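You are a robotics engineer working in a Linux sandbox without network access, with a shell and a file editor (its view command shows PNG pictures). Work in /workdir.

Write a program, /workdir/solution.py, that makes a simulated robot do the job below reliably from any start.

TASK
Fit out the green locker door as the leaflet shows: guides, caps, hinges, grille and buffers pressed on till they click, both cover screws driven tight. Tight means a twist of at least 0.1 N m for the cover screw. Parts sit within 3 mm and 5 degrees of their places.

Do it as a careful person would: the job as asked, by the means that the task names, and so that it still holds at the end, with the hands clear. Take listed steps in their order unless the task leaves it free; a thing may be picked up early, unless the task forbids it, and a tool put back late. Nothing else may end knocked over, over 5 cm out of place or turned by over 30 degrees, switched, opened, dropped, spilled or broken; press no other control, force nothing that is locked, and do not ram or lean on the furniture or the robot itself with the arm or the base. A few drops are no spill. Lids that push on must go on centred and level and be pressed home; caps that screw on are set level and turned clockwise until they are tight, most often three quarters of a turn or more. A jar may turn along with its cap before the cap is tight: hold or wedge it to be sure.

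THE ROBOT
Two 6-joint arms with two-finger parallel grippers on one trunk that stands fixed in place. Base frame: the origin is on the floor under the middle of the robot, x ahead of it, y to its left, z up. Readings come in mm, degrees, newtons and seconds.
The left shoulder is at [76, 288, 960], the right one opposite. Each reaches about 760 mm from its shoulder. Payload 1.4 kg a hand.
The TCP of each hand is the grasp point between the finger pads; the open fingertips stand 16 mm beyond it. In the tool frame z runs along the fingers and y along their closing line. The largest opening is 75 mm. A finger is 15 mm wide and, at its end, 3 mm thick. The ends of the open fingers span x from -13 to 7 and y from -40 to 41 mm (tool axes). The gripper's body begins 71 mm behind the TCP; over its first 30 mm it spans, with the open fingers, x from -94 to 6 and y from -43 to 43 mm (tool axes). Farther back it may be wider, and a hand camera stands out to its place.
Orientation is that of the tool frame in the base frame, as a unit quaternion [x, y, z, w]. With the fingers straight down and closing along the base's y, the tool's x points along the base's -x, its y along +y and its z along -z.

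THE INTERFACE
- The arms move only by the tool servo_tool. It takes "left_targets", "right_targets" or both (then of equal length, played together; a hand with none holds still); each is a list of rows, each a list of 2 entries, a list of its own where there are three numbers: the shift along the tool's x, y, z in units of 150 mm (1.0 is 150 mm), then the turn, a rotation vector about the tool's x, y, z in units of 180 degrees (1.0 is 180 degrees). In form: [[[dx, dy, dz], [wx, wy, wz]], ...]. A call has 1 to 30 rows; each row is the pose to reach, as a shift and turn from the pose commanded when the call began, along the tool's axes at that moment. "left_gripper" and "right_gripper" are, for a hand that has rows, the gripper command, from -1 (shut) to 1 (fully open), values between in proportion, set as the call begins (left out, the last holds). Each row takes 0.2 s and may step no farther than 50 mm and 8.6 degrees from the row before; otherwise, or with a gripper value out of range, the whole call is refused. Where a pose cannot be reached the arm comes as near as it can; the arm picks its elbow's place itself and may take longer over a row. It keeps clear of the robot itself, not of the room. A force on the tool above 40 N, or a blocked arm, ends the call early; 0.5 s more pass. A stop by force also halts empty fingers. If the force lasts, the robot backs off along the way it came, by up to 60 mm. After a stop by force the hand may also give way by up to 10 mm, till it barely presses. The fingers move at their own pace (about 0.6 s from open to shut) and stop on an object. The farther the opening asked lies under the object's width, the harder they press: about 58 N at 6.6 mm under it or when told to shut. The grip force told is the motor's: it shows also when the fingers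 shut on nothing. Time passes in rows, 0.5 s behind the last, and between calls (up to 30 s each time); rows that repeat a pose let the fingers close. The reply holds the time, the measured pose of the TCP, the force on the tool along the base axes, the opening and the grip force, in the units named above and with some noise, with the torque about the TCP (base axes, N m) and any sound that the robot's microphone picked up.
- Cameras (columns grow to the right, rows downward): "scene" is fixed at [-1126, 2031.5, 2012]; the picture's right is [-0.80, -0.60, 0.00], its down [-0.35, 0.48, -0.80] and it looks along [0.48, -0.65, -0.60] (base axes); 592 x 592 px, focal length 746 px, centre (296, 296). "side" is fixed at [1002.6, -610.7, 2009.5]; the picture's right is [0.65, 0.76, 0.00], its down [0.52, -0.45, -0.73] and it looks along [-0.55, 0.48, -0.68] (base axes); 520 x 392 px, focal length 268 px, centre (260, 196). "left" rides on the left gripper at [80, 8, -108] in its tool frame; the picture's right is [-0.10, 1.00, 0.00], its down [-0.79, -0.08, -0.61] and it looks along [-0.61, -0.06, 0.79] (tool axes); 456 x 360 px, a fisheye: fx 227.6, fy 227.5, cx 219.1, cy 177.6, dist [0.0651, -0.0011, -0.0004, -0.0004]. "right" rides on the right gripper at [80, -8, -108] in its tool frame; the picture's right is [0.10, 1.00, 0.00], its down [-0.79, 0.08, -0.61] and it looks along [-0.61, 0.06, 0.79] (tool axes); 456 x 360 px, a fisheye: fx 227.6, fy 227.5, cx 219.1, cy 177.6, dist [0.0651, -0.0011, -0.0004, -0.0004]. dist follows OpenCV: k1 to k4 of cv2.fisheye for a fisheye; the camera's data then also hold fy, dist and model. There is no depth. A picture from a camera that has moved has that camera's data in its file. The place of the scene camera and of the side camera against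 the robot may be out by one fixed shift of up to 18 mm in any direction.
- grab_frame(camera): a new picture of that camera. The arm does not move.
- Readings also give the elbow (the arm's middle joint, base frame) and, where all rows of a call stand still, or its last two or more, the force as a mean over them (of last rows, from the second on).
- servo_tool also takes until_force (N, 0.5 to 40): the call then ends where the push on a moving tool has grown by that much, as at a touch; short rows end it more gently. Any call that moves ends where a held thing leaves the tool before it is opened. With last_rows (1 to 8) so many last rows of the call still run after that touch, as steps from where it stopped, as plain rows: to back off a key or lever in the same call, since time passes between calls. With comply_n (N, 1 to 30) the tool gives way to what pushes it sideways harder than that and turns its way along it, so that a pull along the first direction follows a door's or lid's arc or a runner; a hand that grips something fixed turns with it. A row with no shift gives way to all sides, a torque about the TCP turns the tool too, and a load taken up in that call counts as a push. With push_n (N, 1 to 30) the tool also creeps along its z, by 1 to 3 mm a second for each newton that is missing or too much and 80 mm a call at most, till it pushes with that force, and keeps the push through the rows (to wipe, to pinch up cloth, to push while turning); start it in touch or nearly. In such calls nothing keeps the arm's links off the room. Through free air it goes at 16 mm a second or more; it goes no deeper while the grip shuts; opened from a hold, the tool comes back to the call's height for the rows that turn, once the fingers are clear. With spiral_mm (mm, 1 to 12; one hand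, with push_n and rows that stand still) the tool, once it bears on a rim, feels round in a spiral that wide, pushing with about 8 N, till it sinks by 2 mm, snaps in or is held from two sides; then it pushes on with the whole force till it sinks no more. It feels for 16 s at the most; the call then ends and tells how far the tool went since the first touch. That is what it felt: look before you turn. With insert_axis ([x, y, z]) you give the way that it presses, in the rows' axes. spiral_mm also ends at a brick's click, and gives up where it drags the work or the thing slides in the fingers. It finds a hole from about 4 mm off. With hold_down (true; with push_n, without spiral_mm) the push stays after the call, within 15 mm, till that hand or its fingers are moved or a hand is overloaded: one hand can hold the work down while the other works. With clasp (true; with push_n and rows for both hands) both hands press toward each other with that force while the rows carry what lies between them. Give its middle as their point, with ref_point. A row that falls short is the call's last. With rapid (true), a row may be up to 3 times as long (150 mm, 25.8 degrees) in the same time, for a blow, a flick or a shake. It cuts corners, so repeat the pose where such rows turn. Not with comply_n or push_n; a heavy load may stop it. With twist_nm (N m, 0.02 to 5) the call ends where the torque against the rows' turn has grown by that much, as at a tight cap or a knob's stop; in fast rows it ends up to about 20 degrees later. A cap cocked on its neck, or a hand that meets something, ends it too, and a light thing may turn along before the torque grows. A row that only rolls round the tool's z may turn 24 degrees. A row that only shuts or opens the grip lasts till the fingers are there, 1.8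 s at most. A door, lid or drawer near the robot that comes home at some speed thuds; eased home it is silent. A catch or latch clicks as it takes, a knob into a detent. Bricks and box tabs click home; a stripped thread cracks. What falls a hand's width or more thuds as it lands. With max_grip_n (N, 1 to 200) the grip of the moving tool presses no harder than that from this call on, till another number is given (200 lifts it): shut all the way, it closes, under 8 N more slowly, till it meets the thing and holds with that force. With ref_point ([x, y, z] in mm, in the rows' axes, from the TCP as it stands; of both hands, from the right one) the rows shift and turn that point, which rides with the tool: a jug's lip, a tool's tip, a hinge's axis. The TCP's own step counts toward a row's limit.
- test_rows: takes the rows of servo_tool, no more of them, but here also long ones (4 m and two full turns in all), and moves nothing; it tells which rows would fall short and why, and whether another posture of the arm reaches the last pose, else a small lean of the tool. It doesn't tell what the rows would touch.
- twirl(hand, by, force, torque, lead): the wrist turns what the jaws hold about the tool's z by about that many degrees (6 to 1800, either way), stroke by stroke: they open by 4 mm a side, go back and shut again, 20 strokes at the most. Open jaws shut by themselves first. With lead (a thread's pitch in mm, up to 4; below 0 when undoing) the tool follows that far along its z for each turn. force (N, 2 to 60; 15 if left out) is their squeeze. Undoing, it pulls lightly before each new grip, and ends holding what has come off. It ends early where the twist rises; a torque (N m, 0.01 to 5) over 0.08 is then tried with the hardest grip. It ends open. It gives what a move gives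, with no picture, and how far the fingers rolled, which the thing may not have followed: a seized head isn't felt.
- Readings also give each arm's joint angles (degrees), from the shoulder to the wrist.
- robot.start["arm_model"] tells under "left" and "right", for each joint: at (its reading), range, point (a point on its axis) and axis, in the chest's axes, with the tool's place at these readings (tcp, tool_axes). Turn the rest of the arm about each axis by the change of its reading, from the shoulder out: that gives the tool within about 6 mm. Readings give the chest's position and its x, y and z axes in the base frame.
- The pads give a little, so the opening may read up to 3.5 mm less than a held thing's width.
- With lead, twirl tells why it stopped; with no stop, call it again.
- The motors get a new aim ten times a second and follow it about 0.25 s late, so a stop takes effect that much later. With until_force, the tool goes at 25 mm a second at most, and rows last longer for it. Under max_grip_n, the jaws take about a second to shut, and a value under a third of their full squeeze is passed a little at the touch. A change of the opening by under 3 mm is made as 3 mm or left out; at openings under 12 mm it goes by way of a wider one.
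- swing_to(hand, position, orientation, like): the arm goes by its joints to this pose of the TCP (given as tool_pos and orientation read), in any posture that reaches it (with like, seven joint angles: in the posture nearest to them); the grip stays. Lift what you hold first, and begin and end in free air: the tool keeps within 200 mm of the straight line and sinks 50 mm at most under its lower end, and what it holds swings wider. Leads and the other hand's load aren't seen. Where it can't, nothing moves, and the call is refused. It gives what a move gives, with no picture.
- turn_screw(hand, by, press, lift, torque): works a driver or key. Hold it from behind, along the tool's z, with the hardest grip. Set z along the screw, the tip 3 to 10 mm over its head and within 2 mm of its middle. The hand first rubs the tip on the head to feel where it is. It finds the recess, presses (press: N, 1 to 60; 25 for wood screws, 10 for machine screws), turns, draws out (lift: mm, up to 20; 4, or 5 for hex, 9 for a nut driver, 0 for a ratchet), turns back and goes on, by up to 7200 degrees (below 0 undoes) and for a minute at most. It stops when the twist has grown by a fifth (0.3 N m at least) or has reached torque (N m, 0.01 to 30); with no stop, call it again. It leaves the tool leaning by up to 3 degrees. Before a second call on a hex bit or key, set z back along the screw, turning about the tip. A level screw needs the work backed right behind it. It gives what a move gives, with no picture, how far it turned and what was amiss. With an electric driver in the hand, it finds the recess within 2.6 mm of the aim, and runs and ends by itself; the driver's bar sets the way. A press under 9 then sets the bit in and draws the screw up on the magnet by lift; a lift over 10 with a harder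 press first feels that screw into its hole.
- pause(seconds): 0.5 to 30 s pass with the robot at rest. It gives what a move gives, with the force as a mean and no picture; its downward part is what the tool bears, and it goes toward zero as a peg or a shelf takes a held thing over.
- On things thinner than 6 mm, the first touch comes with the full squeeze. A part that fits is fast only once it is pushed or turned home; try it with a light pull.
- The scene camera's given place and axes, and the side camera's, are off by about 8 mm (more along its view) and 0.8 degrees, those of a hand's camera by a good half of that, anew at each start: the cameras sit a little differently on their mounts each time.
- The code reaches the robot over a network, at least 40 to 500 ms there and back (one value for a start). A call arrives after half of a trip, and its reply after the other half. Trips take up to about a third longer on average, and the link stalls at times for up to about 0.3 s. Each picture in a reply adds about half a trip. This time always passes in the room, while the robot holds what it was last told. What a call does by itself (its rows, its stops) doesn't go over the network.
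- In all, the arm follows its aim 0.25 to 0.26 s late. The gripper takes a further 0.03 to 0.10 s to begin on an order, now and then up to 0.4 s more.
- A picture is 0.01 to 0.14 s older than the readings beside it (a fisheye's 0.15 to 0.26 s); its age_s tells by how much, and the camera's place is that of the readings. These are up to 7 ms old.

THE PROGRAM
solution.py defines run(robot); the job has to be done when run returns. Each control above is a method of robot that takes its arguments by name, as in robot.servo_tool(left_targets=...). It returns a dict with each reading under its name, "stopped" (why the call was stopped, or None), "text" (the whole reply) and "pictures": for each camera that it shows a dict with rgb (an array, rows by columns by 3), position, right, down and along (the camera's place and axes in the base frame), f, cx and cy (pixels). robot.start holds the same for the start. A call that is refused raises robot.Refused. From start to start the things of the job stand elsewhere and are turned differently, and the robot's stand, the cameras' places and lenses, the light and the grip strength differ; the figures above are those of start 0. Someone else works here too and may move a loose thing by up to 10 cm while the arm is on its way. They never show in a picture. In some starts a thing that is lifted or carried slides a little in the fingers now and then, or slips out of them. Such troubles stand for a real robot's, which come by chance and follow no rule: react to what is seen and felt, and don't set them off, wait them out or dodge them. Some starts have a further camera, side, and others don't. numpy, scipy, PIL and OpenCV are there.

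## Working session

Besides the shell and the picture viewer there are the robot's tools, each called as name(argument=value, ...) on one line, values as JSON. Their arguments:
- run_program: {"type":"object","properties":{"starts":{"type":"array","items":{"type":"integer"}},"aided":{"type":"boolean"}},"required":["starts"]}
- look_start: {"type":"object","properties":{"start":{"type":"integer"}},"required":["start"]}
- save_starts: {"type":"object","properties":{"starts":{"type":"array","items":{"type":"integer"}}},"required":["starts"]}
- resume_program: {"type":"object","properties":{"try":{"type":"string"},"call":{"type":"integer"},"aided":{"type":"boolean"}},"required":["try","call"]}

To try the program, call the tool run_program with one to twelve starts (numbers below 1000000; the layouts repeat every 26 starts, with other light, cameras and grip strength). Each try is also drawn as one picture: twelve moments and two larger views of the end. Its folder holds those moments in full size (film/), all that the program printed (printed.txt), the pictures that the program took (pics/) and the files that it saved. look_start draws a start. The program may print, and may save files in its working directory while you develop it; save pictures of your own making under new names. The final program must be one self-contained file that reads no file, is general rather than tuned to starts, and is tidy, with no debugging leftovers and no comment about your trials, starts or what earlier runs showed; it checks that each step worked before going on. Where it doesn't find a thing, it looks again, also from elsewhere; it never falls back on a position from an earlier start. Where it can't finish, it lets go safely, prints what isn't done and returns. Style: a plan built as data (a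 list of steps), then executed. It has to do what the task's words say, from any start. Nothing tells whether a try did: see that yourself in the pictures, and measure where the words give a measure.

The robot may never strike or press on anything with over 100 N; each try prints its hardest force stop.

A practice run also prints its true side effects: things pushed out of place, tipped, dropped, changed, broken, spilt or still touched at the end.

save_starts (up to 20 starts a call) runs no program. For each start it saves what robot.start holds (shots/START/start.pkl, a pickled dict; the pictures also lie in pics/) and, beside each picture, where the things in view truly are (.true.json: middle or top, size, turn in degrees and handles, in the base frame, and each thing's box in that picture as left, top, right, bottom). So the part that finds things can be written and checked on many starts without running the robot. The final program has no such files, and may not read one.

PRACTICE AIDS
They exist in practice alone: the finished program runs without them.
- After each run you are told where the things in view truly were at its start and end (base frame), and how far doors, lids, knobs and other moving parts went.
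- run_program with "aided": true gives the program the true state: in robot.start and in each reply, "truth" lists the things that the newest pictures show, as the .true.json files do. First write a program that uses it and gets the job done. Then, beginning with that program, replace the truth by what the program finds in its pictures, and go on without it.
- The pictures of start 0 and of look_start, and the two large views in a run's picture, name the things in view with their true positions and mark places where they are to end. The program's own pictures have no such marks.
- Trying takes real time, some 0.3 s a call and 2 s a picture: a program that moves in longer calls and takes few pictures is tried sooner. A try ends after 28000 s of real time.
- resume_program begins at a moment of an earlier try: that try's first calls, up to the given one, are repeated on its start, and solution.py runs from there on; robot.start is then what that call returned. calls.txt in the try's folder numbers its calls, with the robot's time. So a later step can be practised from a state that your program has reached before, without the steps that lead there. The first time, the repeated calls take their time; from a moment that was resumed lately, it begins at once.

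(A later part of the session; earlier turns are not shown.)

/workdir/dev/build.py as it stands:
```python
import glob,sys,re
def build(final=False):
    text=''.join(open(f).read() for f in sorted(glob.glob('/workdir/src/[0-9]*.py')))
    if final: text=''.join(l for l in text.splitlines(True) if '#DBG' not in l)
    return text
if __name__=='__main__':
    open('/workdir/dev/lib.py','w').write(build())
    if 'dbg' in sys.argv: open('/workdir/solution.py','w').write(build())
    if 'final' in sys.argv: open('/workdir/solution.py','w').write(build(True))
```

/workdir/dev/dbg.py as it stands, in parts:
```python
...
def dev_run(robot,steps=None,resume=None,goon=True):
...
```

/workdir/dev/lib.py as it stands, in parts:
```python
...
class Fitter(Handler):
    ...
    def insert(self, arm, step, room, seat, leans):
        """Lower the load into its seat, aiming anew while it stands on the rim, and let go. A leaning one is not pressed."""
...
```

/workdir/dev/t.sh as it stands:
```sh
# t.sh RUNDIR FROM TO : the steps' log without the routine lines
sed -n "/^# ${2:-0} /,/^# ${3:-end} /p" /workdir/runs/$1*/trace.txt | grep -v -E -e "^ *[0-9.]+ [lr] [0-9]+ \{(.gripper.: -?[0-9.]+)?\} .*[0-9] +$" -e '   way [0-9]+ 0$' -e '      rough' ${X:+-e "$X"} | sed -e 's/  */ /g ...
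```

```bash
cd /workdir; cat src/64_finding.py; cat src/40_kinematics.py
```

```text
# ---------------------------------------------------------------- finding parts

LANDMARKS = [(DOOR, np.eye(4)), (BOARD, np.eye(4))]
FURNITURE = LANDMARKS + [(TABLE_TOP, np.eye(4))]
WORKTOP = (-330, -640), (330, 640)
GROUND = Relief(FURNITURE, *WORKTOP, TABLE - 1)
# A tone is the log of red over green, of blue over green and of brightness.
# Each paint has a mean tone, a spread, and a rate at which it gets warmer in the shade.
PAINTS = {name: np.array(numbers, np.float32) for name, numbers in {
    "wood": (0.15, -0.19, -0.08, 0.03, 0.04, 0.25, 0.05), "brown": (0.19, -0.19, -0.4, 0.055, 0.06, 0.45, 0.05),
    "green": (-0.23, -0.145, -0.05, 0.04, 0.04, 0.4, 0.08), "table": (0.0, 0.0, 0.0, 0.022, 0.028, 0.27, 0.02),
    "pin": (-0.21, -0.11, -0.1, 0.08, 0.06, 0.35, 0.05), "paper": (0.03, -0.05, 0.3, 0.035, 0.045, 0.4, 0.05),
    "steel": (-0.005, 0.025, 0.28, 0.025, 0.035, 0.38, 0.06), "white": (0.025, -0.015, 0.35, 0.02, 0.03, 0.4, 0.12),
    "brass": (0.1, -0.52, -0.1, 0.09, 0.1, 0.42, 0.36), "cream": (0.055, -0.16, 0.22, 0.025, 0.04, 0.42, 0.2),
    "slate": (0.025, 0.02, -0.75, 0.055, 0.07, 0.36, 0.1), "rubber": (0.05, -0.02, -1.2, 0.065, 0.085, 0.38, 0.1),
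    "red": (0.98, -0.1, -0.75, 0.12, 0.07, 0.42, 0.1), "amber": (0.5, -0.72, -0.55, 0.09, 0.2, 0.25, 0.3),
    "black": (0.07, -0.12, -0.7, 0.08, 0.14, 0.5, 0.05), "shade": (0.06, -0.08, -0.55, 0.08, 0.1, 0.55, 0.05),
    "print": (-0.02, -0.05, 0.0, 0.09, 0.07, 0.45, 0.0), "hand": (0.03, -0.04, -1.0, 0.06, 0.07, 0.35, 0.0),
    "void": (0.0, 0.0, 0.0, 0.1, 0.1, 0.6, 0.0)}.items()}
SURE, ANYTHING, SLACK, ROUGH = 2.0, 1.5, 0.9, 0.05


def likelihood(tones, paint):
    """The log of how likely these tones are for a paint."""
    red, blue, light = np.moveaxis(tones - paint[..., :3], -1, 0)
    red_spread, blue_spread, light_spread, warming = np.moveaxis(paint[..., 3:], -1, 0)
    grain = np.clip(1 - 0.9 * light, 0.85, 2.2)
    hue = ((red + 0.4 * warming * light) / red_spread) ** 2 + ((blue - warming * light) / blue_spread) ** 2
    return (-3.5 * np.log1p((hue / grain ** 2 + (light / light_spread) ** 2) / 4)
            - np.log(red_spread * blue_spread * light_spread * grain))


def widened(mask, size):
    return cv2.dilate(mask.astype(np.uint8), np.ones((size, size))) > 0


class Evidence:
    """What a view says about things that lie there besides the known bodies."""

    def __init__(self, view, bodies):
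        self.view, self.bodies = view, list(bodies)
        self.logs = np.log(view.image(1) + 12)
        self.tones = np.dstack([self.logs[..., 0] - self.logs[..., 1], self.logs[..., 2] - self.logs[..., 1], self.logs.mean(-1)])
        self.known, self.heights, self.trust = np.zeros((3, *view.blind.shape), np.float32)
        drawing = view.draw(self.bodies, None, 1, 1)
        paints = np.array(drawing.paints)
        tops = [drawing.inner((paints == name)[drawing.label]) & ~view.blind for name in ("wood", "green", "table")]
        tinted = np.concatenate([self.tones[top] - PAINTS[name][:3] for top, name in zip(tops, ("wood", "green"))])
        if len(tinted) > 2000:
            view.arm.cast = np.median(tinted, 0)
        self.tones -= view.arm.cast
        self.expect(drawing, np.ones(view.blind.shape, bool))
        for top, name, level, tight in zip(tops, ("wood", "green", "table"), (0, FLOOR, TABLE),
                                           ((0.03, 0.035, 0.08), (0.03, 0.03, 0.08), (0.02, 0.025, 0.045))):
            flat = top & (np.abs(self.heights - level) < 0.1) & (self.trust == 1)
            bare = self.open_ground(flat) if name == "table" else flat
            lighter = (self.tones - self.smooth(bare, PAINTS[name][:3], PAINTS[name][3:6]))[flat]
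            shaded = np.maximum(self.known[flat] - np.where(lighter[:, 2] > 0, 2.5, 1), ANYTHING)
            self.known[flat] = np.maximum(likelihood(lighter, np.r_[0, 0, 0, tight, 0]), shaded)

    def expect(self, drawing, mask):
        """Take what a drawing shows at these pixels as known."""
        area, label = drawing.area, drawing.inner(drawing.label)
        names, paint = np.unique(drawing.paints, return_inverse=True)
        known, square = np.full(label.shape, ANYTHING, np.float32), np.ones((3, 3))
        for index in np.unique(paint[label]):
            mine = widened(paint[label] == index, 3)
            known[mine] = np.maximum(known[mine], likelihood(self.tones[area][mine], PAINTS[names[index]]))
        edges = cv2.morphologyEx(drawing.group[label].astype(np.float32), cv2.MORPH_GRADIENT, square) > 0
        trust = np.where(edges, 0.5, 1) * ~self.view.blind[area] * (label > 0)
        heights = self.view.camera[2, 3] + drawing.inner(np.tensordot(self.view.camera[2, :3], drawing.rays, 1) / drawing.nearness)
        for old, new in ((self.known, known), (self.trust, trust), (self.heights, heights)):
            old[area][mask] = new[mask]

    def add(self, body):
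        drawing = self.view.draw([body] + self.bodies, self.view.window(*body, 3), 1, 1)
        mine = widened(drawing.inner(drawing.owner[drawing.label] == 0), 3)
        self.expect(drawing, mine)
        self.trust[drawing.area][mine] *= 0.3
        self.bodies.append(body)

    def open_ground(self, flat):
        """The wide stretches of a flat top that no sharp edge fences off."""
        slope = np.hypot(*np.gradient(cv2.GaussianBlur(self.tones[..., 2], (0, 0), 1.2)))
        calm = cv2.erode((flat & (slope < 0.02)).astype(np.uint8), np.ones((3, 3)))
        _, patch, sizes, _ = cv2.connectedComponentsWithStats(calm, connectivity=4)
        return (calm > 0) & (sizes[patch, cv2.CC_STAT_AREA] > 0.3 * sizes[1:, cv2.CC_STAT_AREA].max(initial=0))

    def smooth(self, flat, mean, spread):
        """The tone of a flat top around each pixel, with its soft shadows but without what lies on it."""
        tones, flat = self.tones[1::4, 1::4], flat[1::4, 1::4]
        local = np.broadcast_to(mean, tones.shape)
        for width, share in ((10, 1), (5, 0.6), (2.5, 0.4), (1.5, 0.25)):
            weight = flat * np.exp(-0.5 * (((tones - local) / (spread * (1, 1, share))) ** 2).sum(-1))
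            sums = cv2.GaussianBlur(np.dstack([(tones - local) * weight[..., None], weight]).astype(np.float32), (0, 0), width)
            local = local + sums[..., :3] / (sums[..., 3:] + 0.03)
        return cv2.resize(local, self.tones.shape[1::-1])

    def odds(self, paint, top):
        """For each pixel, the odds that this paint shows there on something no higher than the top."""
        odds = np.clip(likelihood(self.tones, PAINTS[paint]) - self.known, -SURE, SURE) * self.trust
        odds[(odds < 0) & (self.heights > top + 8)] *= 0.3
        return odds

    def colours(self, body, paint):
        """How much better the colours are explained with this body, the pixels that it takes, and how dark its holes are."""
        drawing = self.view.draw([body] + self.bodies, self.view.window(*body, 5), 1, 1)
        label = drawing.inner(drawing.label)
        mine = drawing.owner[label] == 0
        tones, trust, known = (values[drawing.area] for values in (self.tones, self.trust, self.known))
        inside = np.tanh((likelihood(tones[mine], np.array([PAINTS[name] for name in drawing.paints])[label[mine]]) - known[mine]) / (2 * SURE))
        ring = widened(mine, 9) & ~widened(mine, 3)
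        around = np.tanh((likelihood(tones[ring], PAINTS[paint]) - known[ring]) / (2 * SURE))
        pits = mine & (np.array(drawing.paints) == "black")[label] & (trust > 0)
        rims = mine & widened(pits, 5) & ~pits
        depth = np.tanh((tones[rims, 2].mean() - tones[pits, 2].mean() - 0.17) / 0.15) if rims.any() else 0
        return inside @ trust[mine] - np.maximum(around - 0.2, 0) @ trust[ring], trust[mine].sum(), depth * min(pits.sum(), 40) ** 0.5

    def edges(self, body):
        """How much better the edges are explained with this body, and the tiles that its edges cross."""
        window = self.view.window(*body, 2)
        drawing, empty = self.view.draw([body] + self.bodies, window), self.view.draw(self.bodies, window)
        crossed = drawing.by_tile(sum(drawing.inner(border) for border in drawing.borders([0])))
        chosen = np.nonzero((crossed > 0) & (drawing.by_tile(self.view.blind[drawing.area]) < 0.5))
        if not len(chosen[0]):
            return 0.0, 0
        image = 60 * self.logs
        return (empty.misfit(image, chosen) - drawing.misfit(image, chosen)).sum(), len(chosen[0])


def paint_plans(evidence, paints, grid):
    """For each paint, how well the views agree on it just above each cell of the ground."""
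    best = -np.inf
    for height in (4, 14):
        level, total = np.dstack([grid[..., :2], np.minimum(GROUND.at(grid), FLOOR) + height]), 0
        for each in evidence:
            total += each.view.plan(np.dstack([~each.view.blind * np.float32(1)] + [each.odds(paint, height) for paint in paints]), level)
        best = np.maximum(best, total[..., 1:] / (total[..., :1] + 4))
    return dict(zip(paints, np.moveaxis(np.maximum(best, -0.2), -1, 0)))


def likely_spots(kind, plan, grid, count):
    """The peaks of a paint's plan, at the size of this kind of part."""
    width, spots = np.median(kind.model.high - kind.model.low), []
    plan = cv2.GaussianBlur(plan, (0, 0), np.clip(width / 4, 2.5, 10) / (grid[1, 0, 0] - grid[0, 0, 0]))
    while len(spots) < count and plan.max() > 0.02:
        spots.append(grid[np.unravel_index(plan.argmax(), plan.shape)])
        plan[np.linalg.norm(grid - spots[-1], axis=-1) < np.clip(kind.model.radius * 0.9, 18, 45)] = 0
    return spots


def best_views(evidence, points, count):
    """The views that show the points largest, from different sides if they can."""
    middle, chosen = points.mean(0), []
    worth = {each: each.view.sees(points).mean() / np.linalg.norm(each.view.camera[:3, 3] - middle) ** 2 for each in evidence}
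    while len(chosen) < count and max(worth.values()) > 0:
        chosen.append(max(worth, key=worth.get))
        for each in worth:
            apart = angle_between(each.view.camera[:3, 3] - middle, chosen[-1].view.camera[:3, 3] - middle)
            worth[each] *= (each is not chosen[-1]) * min(1, 0.4 + apart / 40)
    return chosen


def laid(kind, pose, spot):
    """The pose shifted so that the part lies on the furniture with its centre over the spot."""
    pose = shifted(pose, (spot - carry(pose, kind.centre)) * (1, 1, 0))
    return shifted(pose, -Z * GROUND.clearance(carry(pose, kind.filling)))


def outlines(kind, evidence, poses, spot, reach):
    """For each pose, the shift within reach at which the part's outline best covers its paint, and how well."""
    cell, level = kind.cell, np.clip(GROUND.at(spot), TABLE, FLOOR)
    half, slide = int((kind.model.radius * 1.15 + 25) / cell), int(reach / cell)
    grid = level_grid(spot - (half + slide) * cell, spot + (half + slide + 0.5) * cell, cell, level)
    plans = np.dstack([each.view.plan(each.odds(kind.paint, level), grid) for each in evidence])
    plans = np.maximum(plans, plans / 2).astype(np.float32)
    worth = np.array([SURE * each.view.plan(each.trust, grid[half:, half:][:2 * slide + 2, :2 * slide + 2]).mean() + 0.1 for each in evidence])
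    eyes = np.array([each.view.camera[:3, 3] for each in evidence], np.float32)[:, None]
    found = []
    for pose in poses:
        points = carry(pose, kind.filling).astype(np.float32)
        cast = eyes[..., :2] + (points[:, :2] - eyes[..., :2]) * (eyes[..., 2:] - level) / np.maximum(eyes[..., 2:] - points[:, 2:], 20)
        cells = np.clip((cast - spot[:2]) / cell + half + 0.5, 0, 2 * half).astype(int)
        low, high = cells.min((0, 1)), cells.max((0, 1)) + 1
        outline = np.zeros((*(high - low), len(eyes)), np.float32)
        outline[cells[..., 0] - low[0], cells[..., 1] - low[1], np.arange(len(eyes))[:, None]] = 1
        scores = cv2.matchTemplate(plans[low[0]:high[0] + 2 * slide, low[1]:high[1] + 2 * slide], outline, cv2.TM_CCORR)
        shift = (np.array(np.unravel_index(scores.argmax(), scores.shape)) - slide) * cell
        found.append((scores.max(), shifted(pose, (*shift, 0)), scores.max() / (outline.sum((0, 1)) @ worth)))
    return sorted(found, key=first, reverse=True)


def rough_poses(kind, evidence, spot, count):
    """The most promising poses of a part near a spot."""
    radius = kind.model.radius
    step, rests = np.degrees(2.6 * kind.cell / radius), kind.rests[:1 if radius > 70 else None]
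    poses = [laid(kind, pose, spot) for rest, _ in rests for pose in kind.headings(rest, step * 1.5)]
    found = outlines(kind, evidence, poses, spot, max(14, radius * 0.9))
    log("      rough", kind.name, spot, "%.2f" % found[0][2])  #DBG
    if found[0][2] < ROUGH:
        return []
    spot = carry(found[0][1], kind.centre) * (1, 1, 0)
    poses = [pose for rest, _ in kind.rests for pose in kind.headings(rest, step)]
    if radius > 40:
        axis = np.argmax(kind.model.high - kind.model.low)
        poses = [pose for pose in poses if any(abs(pose[:3, axis] @ other[:3, axis]) > np.cos(np.radians(2 * step)) for _, other, _ in found[:6])]
    around = np.array([X, Y, -X, -Y])
    slope = (GROUND.at(spot + around * radius * 0.8) > TABLE + 1) @ around
    if slope.any() and kind.tumbles:
        leans = (20, 40) if radius < 30 else (np.degrees(6 / radius), np.degrees(13 / radius))
        poses += [frame(turn=np.cross(unit(slope), Z) * lean) @ pose for lean in leans for pose in poses]
    chosen = []
    for _, pose, _ in outlines(kind, evidence, [laid(kind, pose, spot) for pose in poses], spot, 10):
        if len(chosen) < count and all(np.linalg.norm(kind.apart(pose, other)[3:]) > 35 for other in chosen):
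            chosen.append(pose)
    return chosen


def judged(kind, pose, evidence):
    """The part at this pose, with how much of the views it explains and how well."""
    colours, pixels, holes = np.sum([each.colours((kind.model, pose), kind.paint) for each in evidence], 0)
    edges, tiles = np.sum([each.edges((kind.model, pose)) for each in evidence], 0)
    sharpness = edges / (tiles + 2)
    part = Part(kind, pose, colours / 30 + edges + holes, min(2 * colours / (pixels + 20) + SLACK, sharpness), sharpness)
    part.info = "%d/%.2f/%.2f" % (part.score, 2 * colours / (pixels + 20), edges / (tiles + 2))  #DBG
    return part


def refined(kind, pose, evidence, scales, level=False, freedom=1.0):
    """The part near this pose that fits the views; a level one only slides and turns about the upright."""
    turn = min(12, 300 / kind.model.radius)
    prior = np.array([6, 6, 4, turn, turn, turn]) * freedom * ((1, 1, 0.1 / freedom, 0.01, 0.01, 1) if level else 1)
    others = {each.view: each.bodies for each in evidence}
    part = judged(kind, fit_body(kind.model, pose, list(others), others.get, prior, scales), evidence)
    part.level = level
    return part


def rested(kind, pose):
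    """The pose to which a part would sink and tip on the furniture."""
    leans = np.mgrid[-4:5, -4:5, 0:1].reshape(3, -1).T
    centre = carry(pose, kind.centre)
    for step in (4, 0.9, 0.2):
        turns = Rotation.from_rotvec(leans * step, degrees=True).as_matrix()
        sinks = GROUND.clearance((carry(pose, kind.filling) - centre) @ turns.swapaxes(1, 2) + centre)
        pose = nudged(pose, np.r_[0, 0, 0, leans[np.argmax(sinks - 1e-4 * np.abs(leans).sum(1))] * step], centre)
    return laid(kind, pose, centre)


def settled(part, evidence):
    """The part in the nearest pose in which it would lie still on the furniture, if the views allow that."""
    other = part
    for _ in range(2):
        other = refined(part.kind, rested(part.kind, other.pose), evidence, (1,), True)
    return other if other.score > 0.87 * part.score else part


def ranked(parts):
    return sorted(parts, key=lambda part: -part.score)


def find_near(kind, evidence, spot):
    """The best account of a part of this kind near the spot, or None."""
    radius = kind.model.radius
    around = np.array([X, Y, -X, -Y, 0 * Z]) * min(radius, 80) * 0.6
    evidence = best_views(evidence, spot + around + np.clip(GROUND.at(spot), TABLE, FLOOR) * Z, 4)
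    if not evidence:
        return None
    parts = ranked(refined(kind, pose, evidence, (2, 2, 1)) for pose in rough_poses(kind, evidence, spot, 6 if radius < 45 else 3))
    if not parts or parts[0].merit < 0.3:
        return None
    parts = ranked(refined(kind, part.pose, evidence, (2, 1, 1)) for part in parts[:2])
    parts = ranked(parts + [refined(kind, pose, evidence, (2, 1, 1)) for pose in kind.twins(parts[0].pose)])
    parts.insert(0, settled(parts[0], evidence))
    log("   ", kind.name, parts[0].centre.round(), parts[0].level, *["%s t%d" % (p.info, angle_between(p.pose[:3, 2], Z)) for p in parts])  #DBG
    return parts[0]


def overlap(a, b):
    """The share of the smaller of two parts that lies within the other."""
    small, large = sorted((a, b), key=lambda part: part.kind.model.radius)
    return np.mean(large.kind.model.distance(carry(inverse(large.pose) @ small.pose, small.kind.filling[::5])) < 1)


def find_leaflet(evidence):
    """The leaflet: roughly from what hides the table, then from its white margin."""
    kind, grid = KINDS["leaflet"], level_grid((BOARD.high[0] + 24, -600), (330, 600), 6, TABLE)
    plan = sum(each.view.plan(np.clip(7.5 - each.known, -SURE, SURE) * each.trust, grid) for each in evidence)
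    plan /= sum(each.view.plan(each.trust, grid) for each in evidence) + 1
    pose = best_rectangle(plan, grid, (0, -215), (120, 215), range(-20, 21, 2))[1]
    views = [each.view for each in best_views(evidence, carry(pose, kind.filling[::50]), 6)]
    slope = unit((145, 0, 261))
    edge = np.array([4 * Z + y * Y for y in range(-200, 201, 25)] + [4 * Z + up * slope + side * 210 * Y for side in BOTH for up in range(10, 130, 15)])
    inward = np.where(edge[:, 2:] > 4, -np.sign(edge[:, 1:2]) * Y, slope)
    for reach, cell, inset in ((10, 8, 7), (4, 2.5, 4)):
        steps = np.mgrid[-reach:reach + 1, -reach:reach + 1, -5:6].reshape(3, -1).T * (cell, cell, cell / 7)
        poses = np.array([nudged(pose, np.r_[x, y, 0, 0, 0, turn]) for x, y, turn in steps])
        contrast = 0
        for view in views:
            light = np.where(view.blind, np.nan, np.log(view.image(1).sum(-1) + 30))
            inside, outside = (map_coordinates(light, view.project(carry(poses, edge + side * inset * inward)).T[::-1], order=0, cval=np.nan) for side in BOTH)
            contrast += np.nansum(np.clip(inside - outside, -0.2, 0.2), 0)
        pose = poses[contrast.argmax()]
    return Part(kind, pose)


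def find_parts(evidence, names, closer, low=WORKTOP[0], high=WORKTOP[1], plain=0.9):
    """Yields as many of the named parts as the views show, the plainest first. Each one becomes known to the evidence.

    closer(spot) gives more evidence on a doubtful find."""
    found, tried, names, grid = [], [], list(names), level_grid(low, high, 3, 0)
    taken = Relief([body for body in evidence[0].bodies if body[0] not in (DOOR, BOARD, TABLE_TOP)], *WORKTOP, -np.inf, 3)

    def account(kind, spot):
        for other, place, part in tried:
            if other is kind and np.linalg.norm(place - spot) < 8:
                return part
        tried.append([kind, spot, find_near(kind, evidence, spot)])
        return tried[-1][2]

    def believed(part):
        rivals = [account(kind, part.centre * (1, 1, 0)) for kind in map(KINDS.get, sorted(set(names)))
                  if kind.bulk > part.kind.bulk and likelihood(PAINTS[part.kind.paint][:3], PAINTS[kind.paint]) > 3]
        part = ranked([part] + [rival for rival in rivals if rival and rival.merit > 0.9 and overlap(rival, part) > 0.3])[0]
        if part.merit > 1.25 or not part.kind.tumbles:
            return part
        more = closer(part.centre)
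        evidence.extend(more)
        better = find_near(part.kind, evidence, part.centre * (1, 1, 0)) if more else part
        for entry in tried:
            entry[2] = better if entry[2] is part else entry[2]
        return better if better and better.merit > plain else None

    for count, least in ((2, 1.4), (5, 1.25), (6, 0.9), (10, 0.5)):
        plans = paint_plans(evidence, sorted({KINDS[name].paint for name in names}), grid) if names else {}
        for kind in sorted((KINDS[name] for name in names), key=lambda kind: -kind.bulk):
            if kind.name not in names or (count < 6 and kind.model.radius < 13 and len(set(names)) > 1):
                continue
            free = (GROUND.at(grid) >= TABLE) & np.isinf(taken.grown(3).at(grid))
            offers = []
            for spot in likely_spots(kind, plans[kind.paint] * free, grid, count):
                part = account(kind, spot)
                if part and part.merit > least and all(overlap(part, other) < 0.15 for other in found):
                    offers.append(part)
                    if part.merit > 1.4:
                        break
            part = next(filter(None, map(believed, sorted(offers, key=lambda part: -part.merit)[:3])), None)
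            if part:
                found.append(part)
                names.remove(part.kind.name)
                tried = [each for each in tried if np.linalg.norm((each[1] - part.centre)[:2]) > part.kind.model.radius + 20]
                log("found", part.kind.name, part.centre.round(), part.info, part.level)  #DBG
                taken.add(*part.body)
                for each in evidence:
                    each.add(part.body)
                yield part


# ---------------------------------------------------------------- arm kinematics

JOINT_POINTS = np.array([[60, 0, 0], [80, 0, 0], [80, 0, 264], [325, 0, 324], [325, 0, 250], [325, 0, 250.0]])
JOINT_AXES = np.array([Z, Y, Y, Y, X, Z])
JOINT_LOW = np.array([-148, -88, -88, -178, -88, -118.0])
JOINT_HIGH = np.array([148, 118, 85, -2, 88, 118.0])
UPPER_ARM, FOREARM, WRIST = 264.0, np.hypot(245, 60), 74.0
DOWN = np.diag([-1.0, 1, -1])


def shoulder(hand):
    return np.array([0, 300.0 * SIDE[hand], 960])


def joint_angles(hand, reading):
    """The six joint angles of the model, from the seven that are read."""
    q, s = reading[f"{hand}_joint angles"], SIDE[hand]
    return np.array([-s * q[0], q[1], q[3] - 90, q[4] - 90, s * (q[5] - 90), s * q[6]])


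def forward(hand, joints):
    """The tool's pose in the base frame, with a point on each joint's axis and its direction."""
    pose, points, axes = frame(shoulder(hand)), [], []
    for point, axis, angle in zip(JOINT_POINTS, JOINT_AXES, joints):
        points.append(carry(pose, point))
        axes.append(pose[:3, :3] @ axis)
        turn = rot(axis * angle)
        pose = pose @ frame(point - turn @ point, turn)
    return pose @ frame((281, 0, 83.7), DOWN), np.array(points), np.array(axes)


def solve(hand, poses, zero=0.0):
    """Joint angles for one or many tool poses, and how far inside the arm's range they lie (below 0: outside)."""
    turn = poses[..., :3, :3] @ DOWN
    wrist = poses[..., :3, 3] + poses[..., :3, :3] @ [-44, 0, -166.3] - shoulder(hand) - 60 * X
    heading = np.arctan2(wrist[..., 1], wrist[..., 0])
    c, s = np.cos(heading)[..., None], np.sin(heading)[..., None]
    ahead, aside = c * turn[..., 0, :] + s * turn[..., 1, :], c * turn[..., 1, :] - s * turn[..., 0, :]
    pitch = np.arctan2(ahead[..., 2], turn[..., 2, 2])
    out = np.hypot(wrist[..., 0], wrist[..., 1]) - 20 + WRIST * np.sin(pitch)
    up = wrist[..., 2] + WRIST * np.cos(pitch)
    cosine = (out ** 2 + up ** 2 - UPPER_ARM ** 2 - FOREARM ** 2) / (2 * UPPER_ARM * FOREARM)
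    bend = np.arccos(np.clip(cosine, -1, 1))
    lift = np.arctan2(out, up) - np.arctan2(FOREARM * np.sin(bend), UPPER_ARM + FOREARM * np.cos(bend))
    elbow = bend - np.arctan2(245, 60)
    joints = np.degrees(np.stack([heading, lift, elbow, pitch - lift - elbow, np.arcsin(np.clip(-aside[..., 2], -1, 1)),
                                  np.arctan2(aside[..., 0], aside[..., 1])], -1)) - zero
    stretch = (UPPER_ARM + FOREARM - np.hypot(out, up)) / 2
    return joints, np.minimum(np.minimum(joints - JOINT_LOW, JOINT_HIGH - joints).min(-1), stretch)


def jacobian(tool, points, axes):
    return np.r_[np.radians(np.cross(axes, tool[:3, 3] - points)).T, axes.T]


def gravity_torques(tool, points, axes):
    """Rough torques (N m) of the arm's own weight at its joints."""
    masses = ((points[2], 1.2, 1), ((points[2] + points[3]) / 2, 1.0, 2), (points[3], 0.5, 2), (points[4], 0.5, 3),
              (carry(tool, (-44, 0, -110)), 1.0, 5))
    return sum(9.81e-3 * mass * (np.cross(place - points, -Z) * axes).sum(1) * (np.arange(6) <= link)
               for place, mass, link in masses)


def leaning(yaw, pitch):
    """The tool's orientation when it points down but for a lean by pitch toward the heading yaw."""
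    return rot(yaw * Z) @ rot(-pitch * Y) @ DOWN
```

```bash
cd /workdir; cat > dev/wrap.py <<'EOF'
import sys; sys.path.insert(0,'/workdir/dev')
import lib,dbg
def run(robot):
    dbg.dev_run(robot)
EOF
cp dev/wrap.py solution.py; cd dev && python build.py && python -c "import lib; print(len(lib.PLAN))"
```

```text
22
```

run_program(starts=[9,8,4,7])

```text
start 9: the program ran to its end; ended at 3405 s after 1798 calls; force stops 0; side effects: none; picture: runs/027_start9/film.png
truly, at the start (base frame, mm): lock case middle [345.0, 225.0, 757.0], turned -90.0 degrees; latch follower middle [420.0, 205.0, 766.0], turned -90.0 degrees; profile barrel middle [490.0, 205.0, 765.0], turned -90.0 degrees; dead bolt middle [652.0, 257.0, 747.0], turned -4.0 degrees; flat latch rod middle [490.0, 325.0, 766.0], turned 0.0 degrees; flat latch rod middle [490.0, 375.0, 766.0], turned 0.0 degrees; green lock cover middle [390.0, -355.0, 768.0], turned 0.0 degrees; door stiffener middle [323.0, -20.0, 760.0], turned -90.0 degrees; rod guide middle [578.0, 420.0, 754.0], turned 113.0 degrees; door buffer middle [600.0, -245.0, 759.0], turned 110.0 degrees; clip-on hinge middle [443.0, -230.0, 765.0], turned -15.0 degrees; cover screw middle [315.0, -285.0, 756.0], turned 149.0 degrees; rod guide middle [469.0, 287.0, 760.0], turned -122.0 degrees; push cap middle [547.0, -301.0, 761.0], turned -173.0 degrees; door buffer middle [621.0, -177.0, 759.0], turned 29.0 degrees; clip-on hinge middle [529.0, -358.0, 765.0], turned 62.0 degrees
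truly, at the end (base frame, mm): lock case middle [431.0, -20.0, 760.0], turned -90.0 degrees; flat latch rod middle [417.0, 68.0, 771.0], turned 90.0 degrees; flat latch rod middle [446.0, -108.0, 771.0], turned -90.0 degrees; green lock cover middle [430.0, -20.0, 772.0], turned 90.0 degrees; door stiffener middle [508.0, -21.0, 763.0], turned -90.0 degrees; rod guide middle [446.0, -155.0, 768.0], turned 89.0 degrees; push cap middle [508.0, -162.0, 767.0], turned -144.0 degrees; door buffer middle [394.0, 83.0, 766.0], turned -121.0 degrees; clip-on hinge middle [566.0, 88.0, 768.0], turned -90.0 degrees; cover screw middle [431.0, -88.0, 783.0], turned 129.0 degrees; rod guide middle [416.0, 115.0, 768.0], turned 90.0 degrees; push cap middle [508.0, 122.0, 767.0], turned -144.0 degrees; door buffer middle [324.0, -71.0, 763.0], turned 116.0 degrees; clip-on hinge middle [565.0, -128.0, 768.0], turned -90.0 degrees; vent grille middle [562.0, -20.0, 763.0], turned -89.0 degrees; amber screwdriver middle [468.0, -422.0, 772.0], turned 0.0 degrees
failed: ['21 the buffer does not go home']

start 8: the program ran to its end; ended at 4209 s after 1899 calls; force stops 0; side effects: none; picture: runs/027_start8/film.png
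truly, at the start (base frame, mm): lock case middle [428.0, 306.0, 757.0], turned -40.0 degrees; latch follower middle [410.0, 137.0, 766.0], turned 101.0 degrees; profile barrel middle [339.0, 112.0, 765.0], turned 87.0 degrees; dead bolt middle [580.0, 181.0, 764.0], turned -163.0 degrees; flat latch rod middle [540.0, 275.0, 766.0], turned 0.0 degrees; flat latch rod middle [540.0, 325.0, 766.0], turned 0.0 degrees; green lock cover middle [440.0, -405.0, 768.0], turned 0.0 degrees; door stiffener middle [373.0, -70.0, 760.0], turned -90.0 degrees; rod guide middle [665.0, 253.0, 760.0], turned 119.0 degrees; push cap middle [580.0, -292.0, 761.0], turned -90.0 degrees; door buffer middle [667.0, -297.0, 759.0], turned 165.0 degrees; clip-on hinge middle [453.0, -315.0, 765.0], turned -90.0 degrees; cover screw middle [314.0, -404.0, 744.0], turned 155.0 degrees; rod guide middle [624.0, 383.0, 753.0], turned 97.0 degrees; push cap middle [665.0, -341.0, 761.0], turned 40.0 degrees; door buffer middle [622.0, -292.0, 759.0], turned -125.0 degrees
truly, at the end (base frame, mm): lock case middle [482.0, -70.0, 760.0], turned -90.0 degrees; flat latch rod middle [467.0, 18.0, 771.0], turned 90.0 degrees; flat latch rod middle [497.0, -160.0, 771.0], turned -90.0 degrees; green lock cover middle [482.0, -71.0, 772.0], turned 90.0 degrees; door stiffener middle [558.0, -70.0, 763.0], turned 90.0 degrees; rod guide middle [496.0, -205.0, 768.0], turned 90.0 degrees; push cap middle [558.0, 72.0, 767.0], turned -95.0 degrees; door buffer middle [668.0, -297.0, 759.0], turned 165.0 degrees; clip-on hinge middle [616.0, 38.0, 768.0], turned -90.0 degrees; cover screw middle [481.0, -138.0, 783.0], turned -88.0 degrees; rod guide middle [467.0, 65.0, 768.0], turned 89.0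 degrees; door buffer middle [495.0, -363.0, 763.0], turned 125.0 degrees; clip-on hinge middle [616.0, -178.0, 768.0], turned -90.0 degrees; cover screw middle [481.0, -2.0, 783.0], turned 9.0 degrees; vent grille middle [612.0, -70.0, 763.0], turned 90.0 degrees; amber screwdriver middle [518.0, -472.0, 772.0], turned 0.0 degrees
failed: ['20 the buffer does not go home', '21 the buffer does not go home']

start 4: the program ran to its end; ended at 3293 s after 1833 calls; force stops 0; side effects: none; picture: runs/027_start4/film.png
truly, at the start (base frame, mm): lock case middle [367.0, 172.0, 757.0], turned -54.0 degrees; latch follower middle [322.0, 84.0, 755.0], turned -127.0 degrees; profile barrel middle [468.0, 145.0, 765.0], turned 95.0 degrees; dead bolt middle [576.0, 138.0, 764.0], turned -5.0 degrees; flat latch rod middle [540.0, 225.0, 766.0], turned 0.0 degrees; flat latch rod middle [540.0, 275.0, 766.0], turned 0.0 degrees; green lock cover middle [440.0, -455.0, 768.0], turned 0.0 degrees; door stiffener middle [373.0, -120.0, 760.0], turned -90.0 degrees; rod guide middle [588.0, 324.0, 753.0], turned 84.0 degrees; push cap middle [665.0, -334.0, 761.0], turned 134.0 degrees; door buffer middle [675.0, -379.0, 759.0], turned -24.0 degrees; clip-on hinge middle [453.0, -365.0, 765.0], turned -90.0 degrees; cover screw middle [321.0, -382.0, 744.0], turned 156.0 degrees; rod guide middle [540.0, 165.0, 765.0], turned -90.0 degrees; push cap middle [600.0, -340.0, 761.0], turned 97.0 degrees; door buffer middle [604.0, -427.0, 759.0], turned 164.0 degrees
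truly, at the end (base frame, mm): lock case middle [481.0, -119.0, 760.0], turned -90.0 degrees; flat latch rod middle [467.0, -34.0, 771.0], turned 90.0 degrees; flat latch rod middle [496.0, -206.0, 771.0], turned -90.0 degrees; green lock cover middle [480.0, -119.0, 772.0], turned 90.0 degrees; door stiffener middle [559.0, -119.0, 763.0], turned 90.0 degrees; rod guide middle [497.0, -254.0, 768.0], turned 90.0 degrees; door buffer middle [377.0, -32.0, 763.0], turned -85.0 degrees; clip-on hinge middle [616.0, -11.0, 768.0], turned -90.0 degrees; cover screw middle [482.0, -51.0, 783.0], turned -59.0 degrees; rod guide middle [467.0, 16.0, 768.0], turned -89.0 degrees; push cap middle [559.0, 23.0, 767.0], turned -115.0 degrees; clip-on hinge middle [616.0, -227.0, 768.0], turned -90.0 degrees; vent grille middle [613.0, -119.0, 763.0], turned 90.0 degrees; amber screwdriver middle [518.0, -522.0, 772.0], turned 0.0 degrees
failed: ['20 the buffer does not go home', '21 the buffer does not go home']

start 7: the program ran to its end; ended at 3468 s after 1761 calls; force stops 0; side effects: none; picture: runs/027_start7/film.png
truly, at the start (base frame, mm): lock case middle [374.0, 257.0, 757.0], turned -24.0 degrees; latch follower middle [535.0, 247.0, 766.0], turned -43.0 degrees; profile barrel middle [396.0, 372.0, 765.0], turned -167.0 degrees; dead bolt middle [667.0, 340.0, 764.0], turned -79.0 degrees; flat latch rod middle [540.0, 375.0, 766.0], turned 0.0 degrees; flat latch rod middle [540.0, 425.0, 766.0], turned 0.0 degrees; green lock cover middle [440.0, -305.0, 768.0], turned 0.0 degrees; door stiffener middle [373.0, 30.0, 760.0], turned -90.0 degrees; rod guide middle [325.0, 340.0, 754.0], turned 158.0 degrees; push cap middle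 [646.0, -249.0, 761.0], turned 168.0 degrees; door buffer middle [657.0, -180.0, 759.0], turned -165.0 degrees; clip-on hinge middle [453.0, -215.0, 765.0], turned -90.0 degrees; rod guide middle [510.0, 302.0, 760.0], turned 41.0 degrees; push cap middle [577.0, -171.0, 761.0], turned -46.0 degrees; door buffer middle [671.0, -74.0, 759.0], turned -76.0 degrees; clip-on hinge middle [351.0, -222.0, 765.0], turned 0.0 degrees
truly, at the end (base frame, mm): lock case middle [482.0, 29.0, 760.0], turned -90.0 degrees; flat latch rod middle [467.0, 116.0, 771.0], turned 90.0 degrees; flat latch rod middle [496.0, -59.0, 771.0], turned -91.0 degrees; green lock cover middle [482.0, 29.0, 772.0], turned 90.0 degrees; door stiffener middle [558.0, 30.0, 763.0], turned 90.0 degrees; rod guide middle [496.0, -106.0, 768.0], turned 91.0 degrees; push cap middle [558.0, -113.0, 767.0], turned -92.0 degrees; clip-on hinge middle [616.0, 137.0, 768.0], turned -90.0 degrees; rod guide middle [466.0, 164.0, 768.0], turned 90.0 degrees; push cap middle [558.0, 171.0, 767.0], turned 156.0 degrees; door buffer middle [444.0, -74.0, 766.0], turned 77.0 degrees; clip-on hinge middle [616.0, -79.0, 768.0], turned -90.0 degrees; cover screw middle [481.0, -39.0, 783.0], turned 90.0 degrees; vent grille middle [612.0, 29.0, 763.0], turned 90.0 degrees; amber screwdriver middle [518.0, -372.0, 772.0], turned 0.0 degrees
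failed: ['20 the buffer does not go home']
```

```bash
cd /workdir; for s in 9 8 4 7; do echo "== $s"; grep -E '^# |MISHAP' runs/027_start$s/trace.txt | sed -e 's/ real.*//' -e 's/^# //' -e 's/ fit / /' -e 's/ call /@/' -e 's/MISHAP the//' | uniq -c | sed 's/^ *1 //' | tr '\n' ';' | sed 's/  */ /g'; echo; tail -1 runs/027_start$s/trace.txt; done
```

```text
== 9
surveyed 21;0 gather far parts@66;1 lock case@86;2 follower@113;3 barrel@135;4 dead bolt@193;5 rod guide@264;6 rod guide@314; rod guide does not lie as it did;7 latch rod@379; latch rod sits badly in the fingers;8 latch rod@480; latch rod does not lie as it did;9 lock cover@571;10 cover screw@597;11 cover screw@646; cover screw does not lie as it did;12 drive cover screw@709;13 drive cover screw@838;14 grille@968;15 hinge@995;16 hinge@1049; hinge does not lie as it did;17 stiffener@1122; 2 MISHAP stopped in row 3 (right hand): the held thing left the tool; the commanded pose is now the measured one; 2 MISHAP stopped in row 4 (right hand): the held thing left the tool; the commanded pose is now the measured one; 3 MISHAP stopped in row 3 (right hand): the held thing left the tool; the commanded pose is now the measured one;18 push cap@1349;19 push cap@1398;20 buffer@1447;21 buffer@1514;FAILED the buffer does not go home;end;
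# end real 2363 cpu 381
== 8
surveyed 21;0 gather far parts@74;1 lock case@74;2 follower@100;3 barrel@127;4 dead bolt@189;5 rod guide@261;6 rod guide@304;7 latch rod@373; latch rod does not lie as it did;8 latch rod@429;9 lock cover@468;10 cover screw@494;11 cover screw@529;12 drive cover screw@555;13 drive cover screw@703;14 grille@837; grille sits badly in the fingers;15 hinge@999;16 hinge@1047;17 stiffener@1127;18 push cap@1243;19 push cap@1295;20 buffer@1325;FAILED the buffer does not go home;21 buffer@1617;FAILED the buffer does not go home;end;
# end real 2747 cpu 328
== 4
surveyed 21;0 gather far parts@67;1 lock case@67;2 follower@113;3 barrel@140; barrel did not find its seat;4 dead bolt@289;5 rod guide@360;6 rod guide@387; rod guide does not lie as it did;7 latch rod@475; latch rod sits badly in the fingers;8 latch rod@540;9 lock cover@567;10 cover screw@612;11 cover screw@642;12 drive cover screw@691;13 drive cover screw@818;14 grille@950;15 hinge@1011;16 hinge@1096;17 stiffener@1173;18 push cap@1204;19 push cap@1252;20 buffer@1282;FAILED the buffer does not go home;21 buffer@1558; MISHAP stopped in row 12 (right hand): the held thing left the tool; the commanded pose is now the measured one;FAILED the buffer does not go home;end;
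# end real 2597 cpu 337
== 7
surveyed 21;0 gather far parts@72; buffer does not lie as it did;1 lock case@104;2 follower@132;3 barrel@177;4 dead bolt@215;5 rod guide@240; rod guide sits badly in the fingers;6 rod guide@297;7 latch rod@343;8 latch rod@368;9 lock cover@391;10 cover screw@455;11 cover screw@489; cover screw sits badly in the fingers;12 drive cover screw@547;13 drive cover screw@681;14 grille@816;15 hinge@865; hand touched something above the hinge;16 hinge@1052;17 stiffener@1101; MISHAP stopped in row 3 (left hand): the held thing left the tool; the commanded pose is now the measured one;18 push cap@1213;19 push cap@1267;20 buffer@1296; buffer did not find its seat; buffer does not lie as it did;FAILED the buffer does not go home;21 buffer@1639;end;
# end real 2594 cpu 376
```

```bash
cd /workdir; X='look|eased|^    [a-z ]* \[' W=150 sh dev/t.sh 027_start4 20 21 | head -90
```

```text
# 20 fit buffer call 1282 real 2026 cpu 245
 fetch 3.1 [139.3 -258.6 6.9] r p1 pad4 pitch49 sl0
 recheck True 47/0.97/2.18 [0.7 -1.7 -0. 0. -0. 0.1] 32/0.50/1.73 p101
 deliver None None
 any place 1.2
 inhand False 14/0.69/1.32 [0.8 -0.9 -3. -1.7 -1. 0.7] 16/0.75/1.46 [0.5 -0.5 -5. -1.2 -0.2 -0. ] p102
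2388.6 r 7 {2.0} [-157.6 -366. 22.8] F [-2.5 2.8 5.9] g10.3 
 fetch 0.5 [-154.7 -356.1 11.1] r p1 pad1 pitch10 sl0
 recheck True 37/1.15/1.93 [-1.1 -0.9 0.1 0. -0. 0. ] 31/0.75/1.87 p103
 deliver None None
 any place 0.4
 inhand False 17/0.73/1.34 [0.5 -0.3 -0.6 -2.6 2.4 -1.2] 18/0.76/1.39 [1.3 -0.1 -1.7 -1.8 3. -0.5] p104
2417.0 r 7 {2.0} [-40.8 -285.3 20.9] F [0.6 0.7 2.2] g10.3 
 fetch 0.5 [-38. -284.5 11.1] r p1 pad1 pitch10 sl0
 recheck True 33/0.95/1.80 [-1.3 0.5 -0. -0. -0. -0. ] 28/0.54/1.78 p105
 deliver None None
 any place 0.4
 inhand False 19/0.61/1.37 [-0.6 1.2 -0.8 1. -2.1 -1.1] 21/0.62/1.54 [-1.8 2.3 -3.2 -1. -4.2 -1. ] p106
2445.2 r 7 {2.0} [-159.6 18.4 22.1] F [-0.9 0.6 4.8] g10.3 
 fetch 0.5 [-160.9 18.9 11.1] r p1 pad1 pitch9 sl0
 recheck True 36/0.84/2.07 [-0.1 -1.4 -0.1 0. -0. 0. ] 28/0.47/1.86 p107
 deliver None None
 any place 0.4
 inhand False 17/0.67/1.22 [0.5 0.1 -0.7 -0.2 0.8 -0.6] 18/0.67/1.43 [1.9 0.1 -2.5 -0.5 2.2 0. ] p108
2474.0 r 7 {2.0} [-41.9 -285.7 20.9] F [0.7 0.5 5.5] g10.3 
 fetch 0.5 [-39.2 -285.5 11.1] r p1 pad1 pitch9 sl0
 recheck True 37/0.96/1.92 [-1.3 0.4 -0. 0. 0. -0. ] 28/0.59/1.57 p109
 deliver None None
 any place 0.4
 inhand False 19/0.74/1.21 [-0.9 -0.3 -0.4 2.4 0.2 -0.4] 20/0.75/1.28 [-1.3 -1.2 -1.6 2.1 -1.4 -0.3] p110
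2506.3 r 7 {2.0} [-149.4 -359.7 22.2] F [-2.3 0.2 8.3] g10.3 
 fetch 0.5 [-150.9 -361.6 11.1] r p1 pad1 pitch9 sl0
 recheck True 40/1.01/2.38 [1.2 -0.2 0.1 0. 0. -0. ] 34/0.59/2.11 p111
 deliver None None
 any place 0.4
 inhand False 19/0.64/1.20 [1.8 -0.4 -0.6 -1. 0.3 -0.2] 20/0.66/1.44 [3.1 -0.1 -2.1 0. 1.7 -0.7] p112
2538.1 r 7 {2.0} [-41.5 -285.4 20.9] F [-1.1 -0.2 4.9] g10.6 
 fetch 0.5 [-39.6 -285.4 11.1] r p1 pad1 pitch9 sl0
 recheck True 37/1.04/1.78 [-0.3 0.2 -0. 0. 0. -0. ] 30/0.61/1.42 p113
 deliver None None
 any place 0.4
 inhand False 18/0.72/1.36 [0.7 0. -0.7 -1.3 2.5 -0.8] 18/0.74/1.45 [2.2 0.3 -2.3 -0.6 3.1 -0.5] p114
2563.7 r 7 {2.0} [-42.1 -284.9 20.7] F [0.4 -0.5 2.8] g10.3 
 fetch 0.5 [-39. -284.4 11.1] r p1 pad1 pitch10 sl0
 recheck True 36/0.96/1.86 [-0.8 0.4 -0. -0. -0. -0. ] 30/0.58/1.87 p115
 deliver None None
 any place 0.4
 inhand False 19/0.79/1.22 [-0.3 0.7 -0.8 5.2 -0.7 -0.2] 20/0.78/1.35 [-0.3 -0.1 -1.8 4.7 -2.6 0.6] p116
2595.7 r 7 {2.0} [-148.9 -360.2 21. ] F [-1.8 -0.4 3. ] g10.6 
 fetch 0.5 [-150.1 -362.3 11.1] r p1 pad1 pitch9 sl0
 recheck True 34/1.13/1.86 [0.5 -0.5 0. 0. 0. 0. ] 30/0.73/1.68 p117
 deliver None None
 any place 0.4
 inhand False 18/0.64/1.26 [0.1 -0.7 -0.8 -3.5 3.6 -0.8] 19/0.68/1.33 [1.4 -0.5 -2.3 -2.7 4.4 -0.9] p118
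2624.1 r 7 {2.0} [-41.1 -284.5 20.8] F [-2.1 1. 2.1] g10.6 
 fetch 0.5 [-38.5 -283.9 11.1] r p1 pad1 pitch10 sl0
 recheck True 41/1.11/1.97 [-0.5 0.9 -0. -0. 0. -0. ] 30/0.69/1.59 p119
 deliver None None
 any place 0.4
 inhand False 16/0.65/0.98 [1.3 -0.8 -1. -2.9 1.5 0.8] 18/0.69/1.10 [2.9 -0.3 -2.8 -2. 2.3 0.2] p120
2650.0 r 7 {2.0} [-41.7 -283.1 22.3] F [-2.2 0.1 1. ] g10.6 
 fetch 0.5 [-39.4 -282.8 11.1] r p1 pad1 pitch10 sl0
 recheck True 39/0.96/1.74 [-0.5 1.6 0. 0. 0. 0. ] 27/0.56/1.54 p121
 deliver None None
 any place 0.4
 inhand False 19/0.76/1.16 [-0.8 0.4 -0.7 5.3 -1.2 0.1] 19/0.75/1.27 [-0.6 -0.3 -1.6 5.2 -3.4 0.7] p122
2681.8 r 7 {2.0} [-148. -357.4 20.9] F [-0.6 -0.2 3.7] g10.6 
 fetch 0.5 [-149.9 -359.6 11.1] r p1 pad1 pitch10 sl0
 recheck True 37/1.06/1.65 [1.2 -1.2 0.1 -0. 0. -0. ] 30/0.68/1.63 p123
 deliver None None
 any place 0.4
 inhand False 19/0.66/1.37 [0.9 -0.4 -0.6 -2.5 2.2 -1.7] 20/0.66/1.44 [1.9 -0.3 -1.8 -2.2 3.2 -0.8] p124
2711.6 r 7 {2.0} [-41.1 -285.5 21.9] F [1. -0.4 1.5] g10.6 
 fetch 0.5 [-38.1 -284.8 11.1] r p1 pad1 pitch10 sl0
 recheck True 36/1.13/1.87 [-1.7 -0. -0. 0. -0. 0. ] 27/0.69/1.67 p125
 deliver None None
 any place 0.4
 inhand False 20/0.85/1.24 [-0.6 0.5 -0.8 3.4 -0. -0.1] 21/0.87/1.32 [-1.2 -0.7 -2.6 3.7 -2.5 -0.3] p126
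2739.3 r 7 {2.0} [-148. -360.1 22.9] F [0. -1.5 2.2] g10.6 
 fetch 0.5 [-149.3 -361.7 11.1] r p1 pad1 pitch9 sl0
 recheck True 37/1.09/1.96 [0.8 -0.7 -0. 0. 0. 0. ] 31/0.66/1.91 p127
 deliver None None
 any place 0.4
 inhand False 20/0.70/1.40 [0.8 -0.2 -0.4 -2.3 3.3 -2.3] 20/0.71/1.45 [1.6 -0.2 -1.4 -2.5 4. -0.7] p128
2768.7 r 7 {2.0} [-42.9 -286.3 23.7] F [2. 0.3 0.8] g10.6 
 fetch 0.5 [-39.7 -285.5 11.1] r p1 pad1 pitch10 sl0
 recheck True 37/1.16/1.63 [-1.5 -0.3 0. 0. -0. 0. ] 31/0.74/1.55 p129
 deliver None None
 any place 0.4
```

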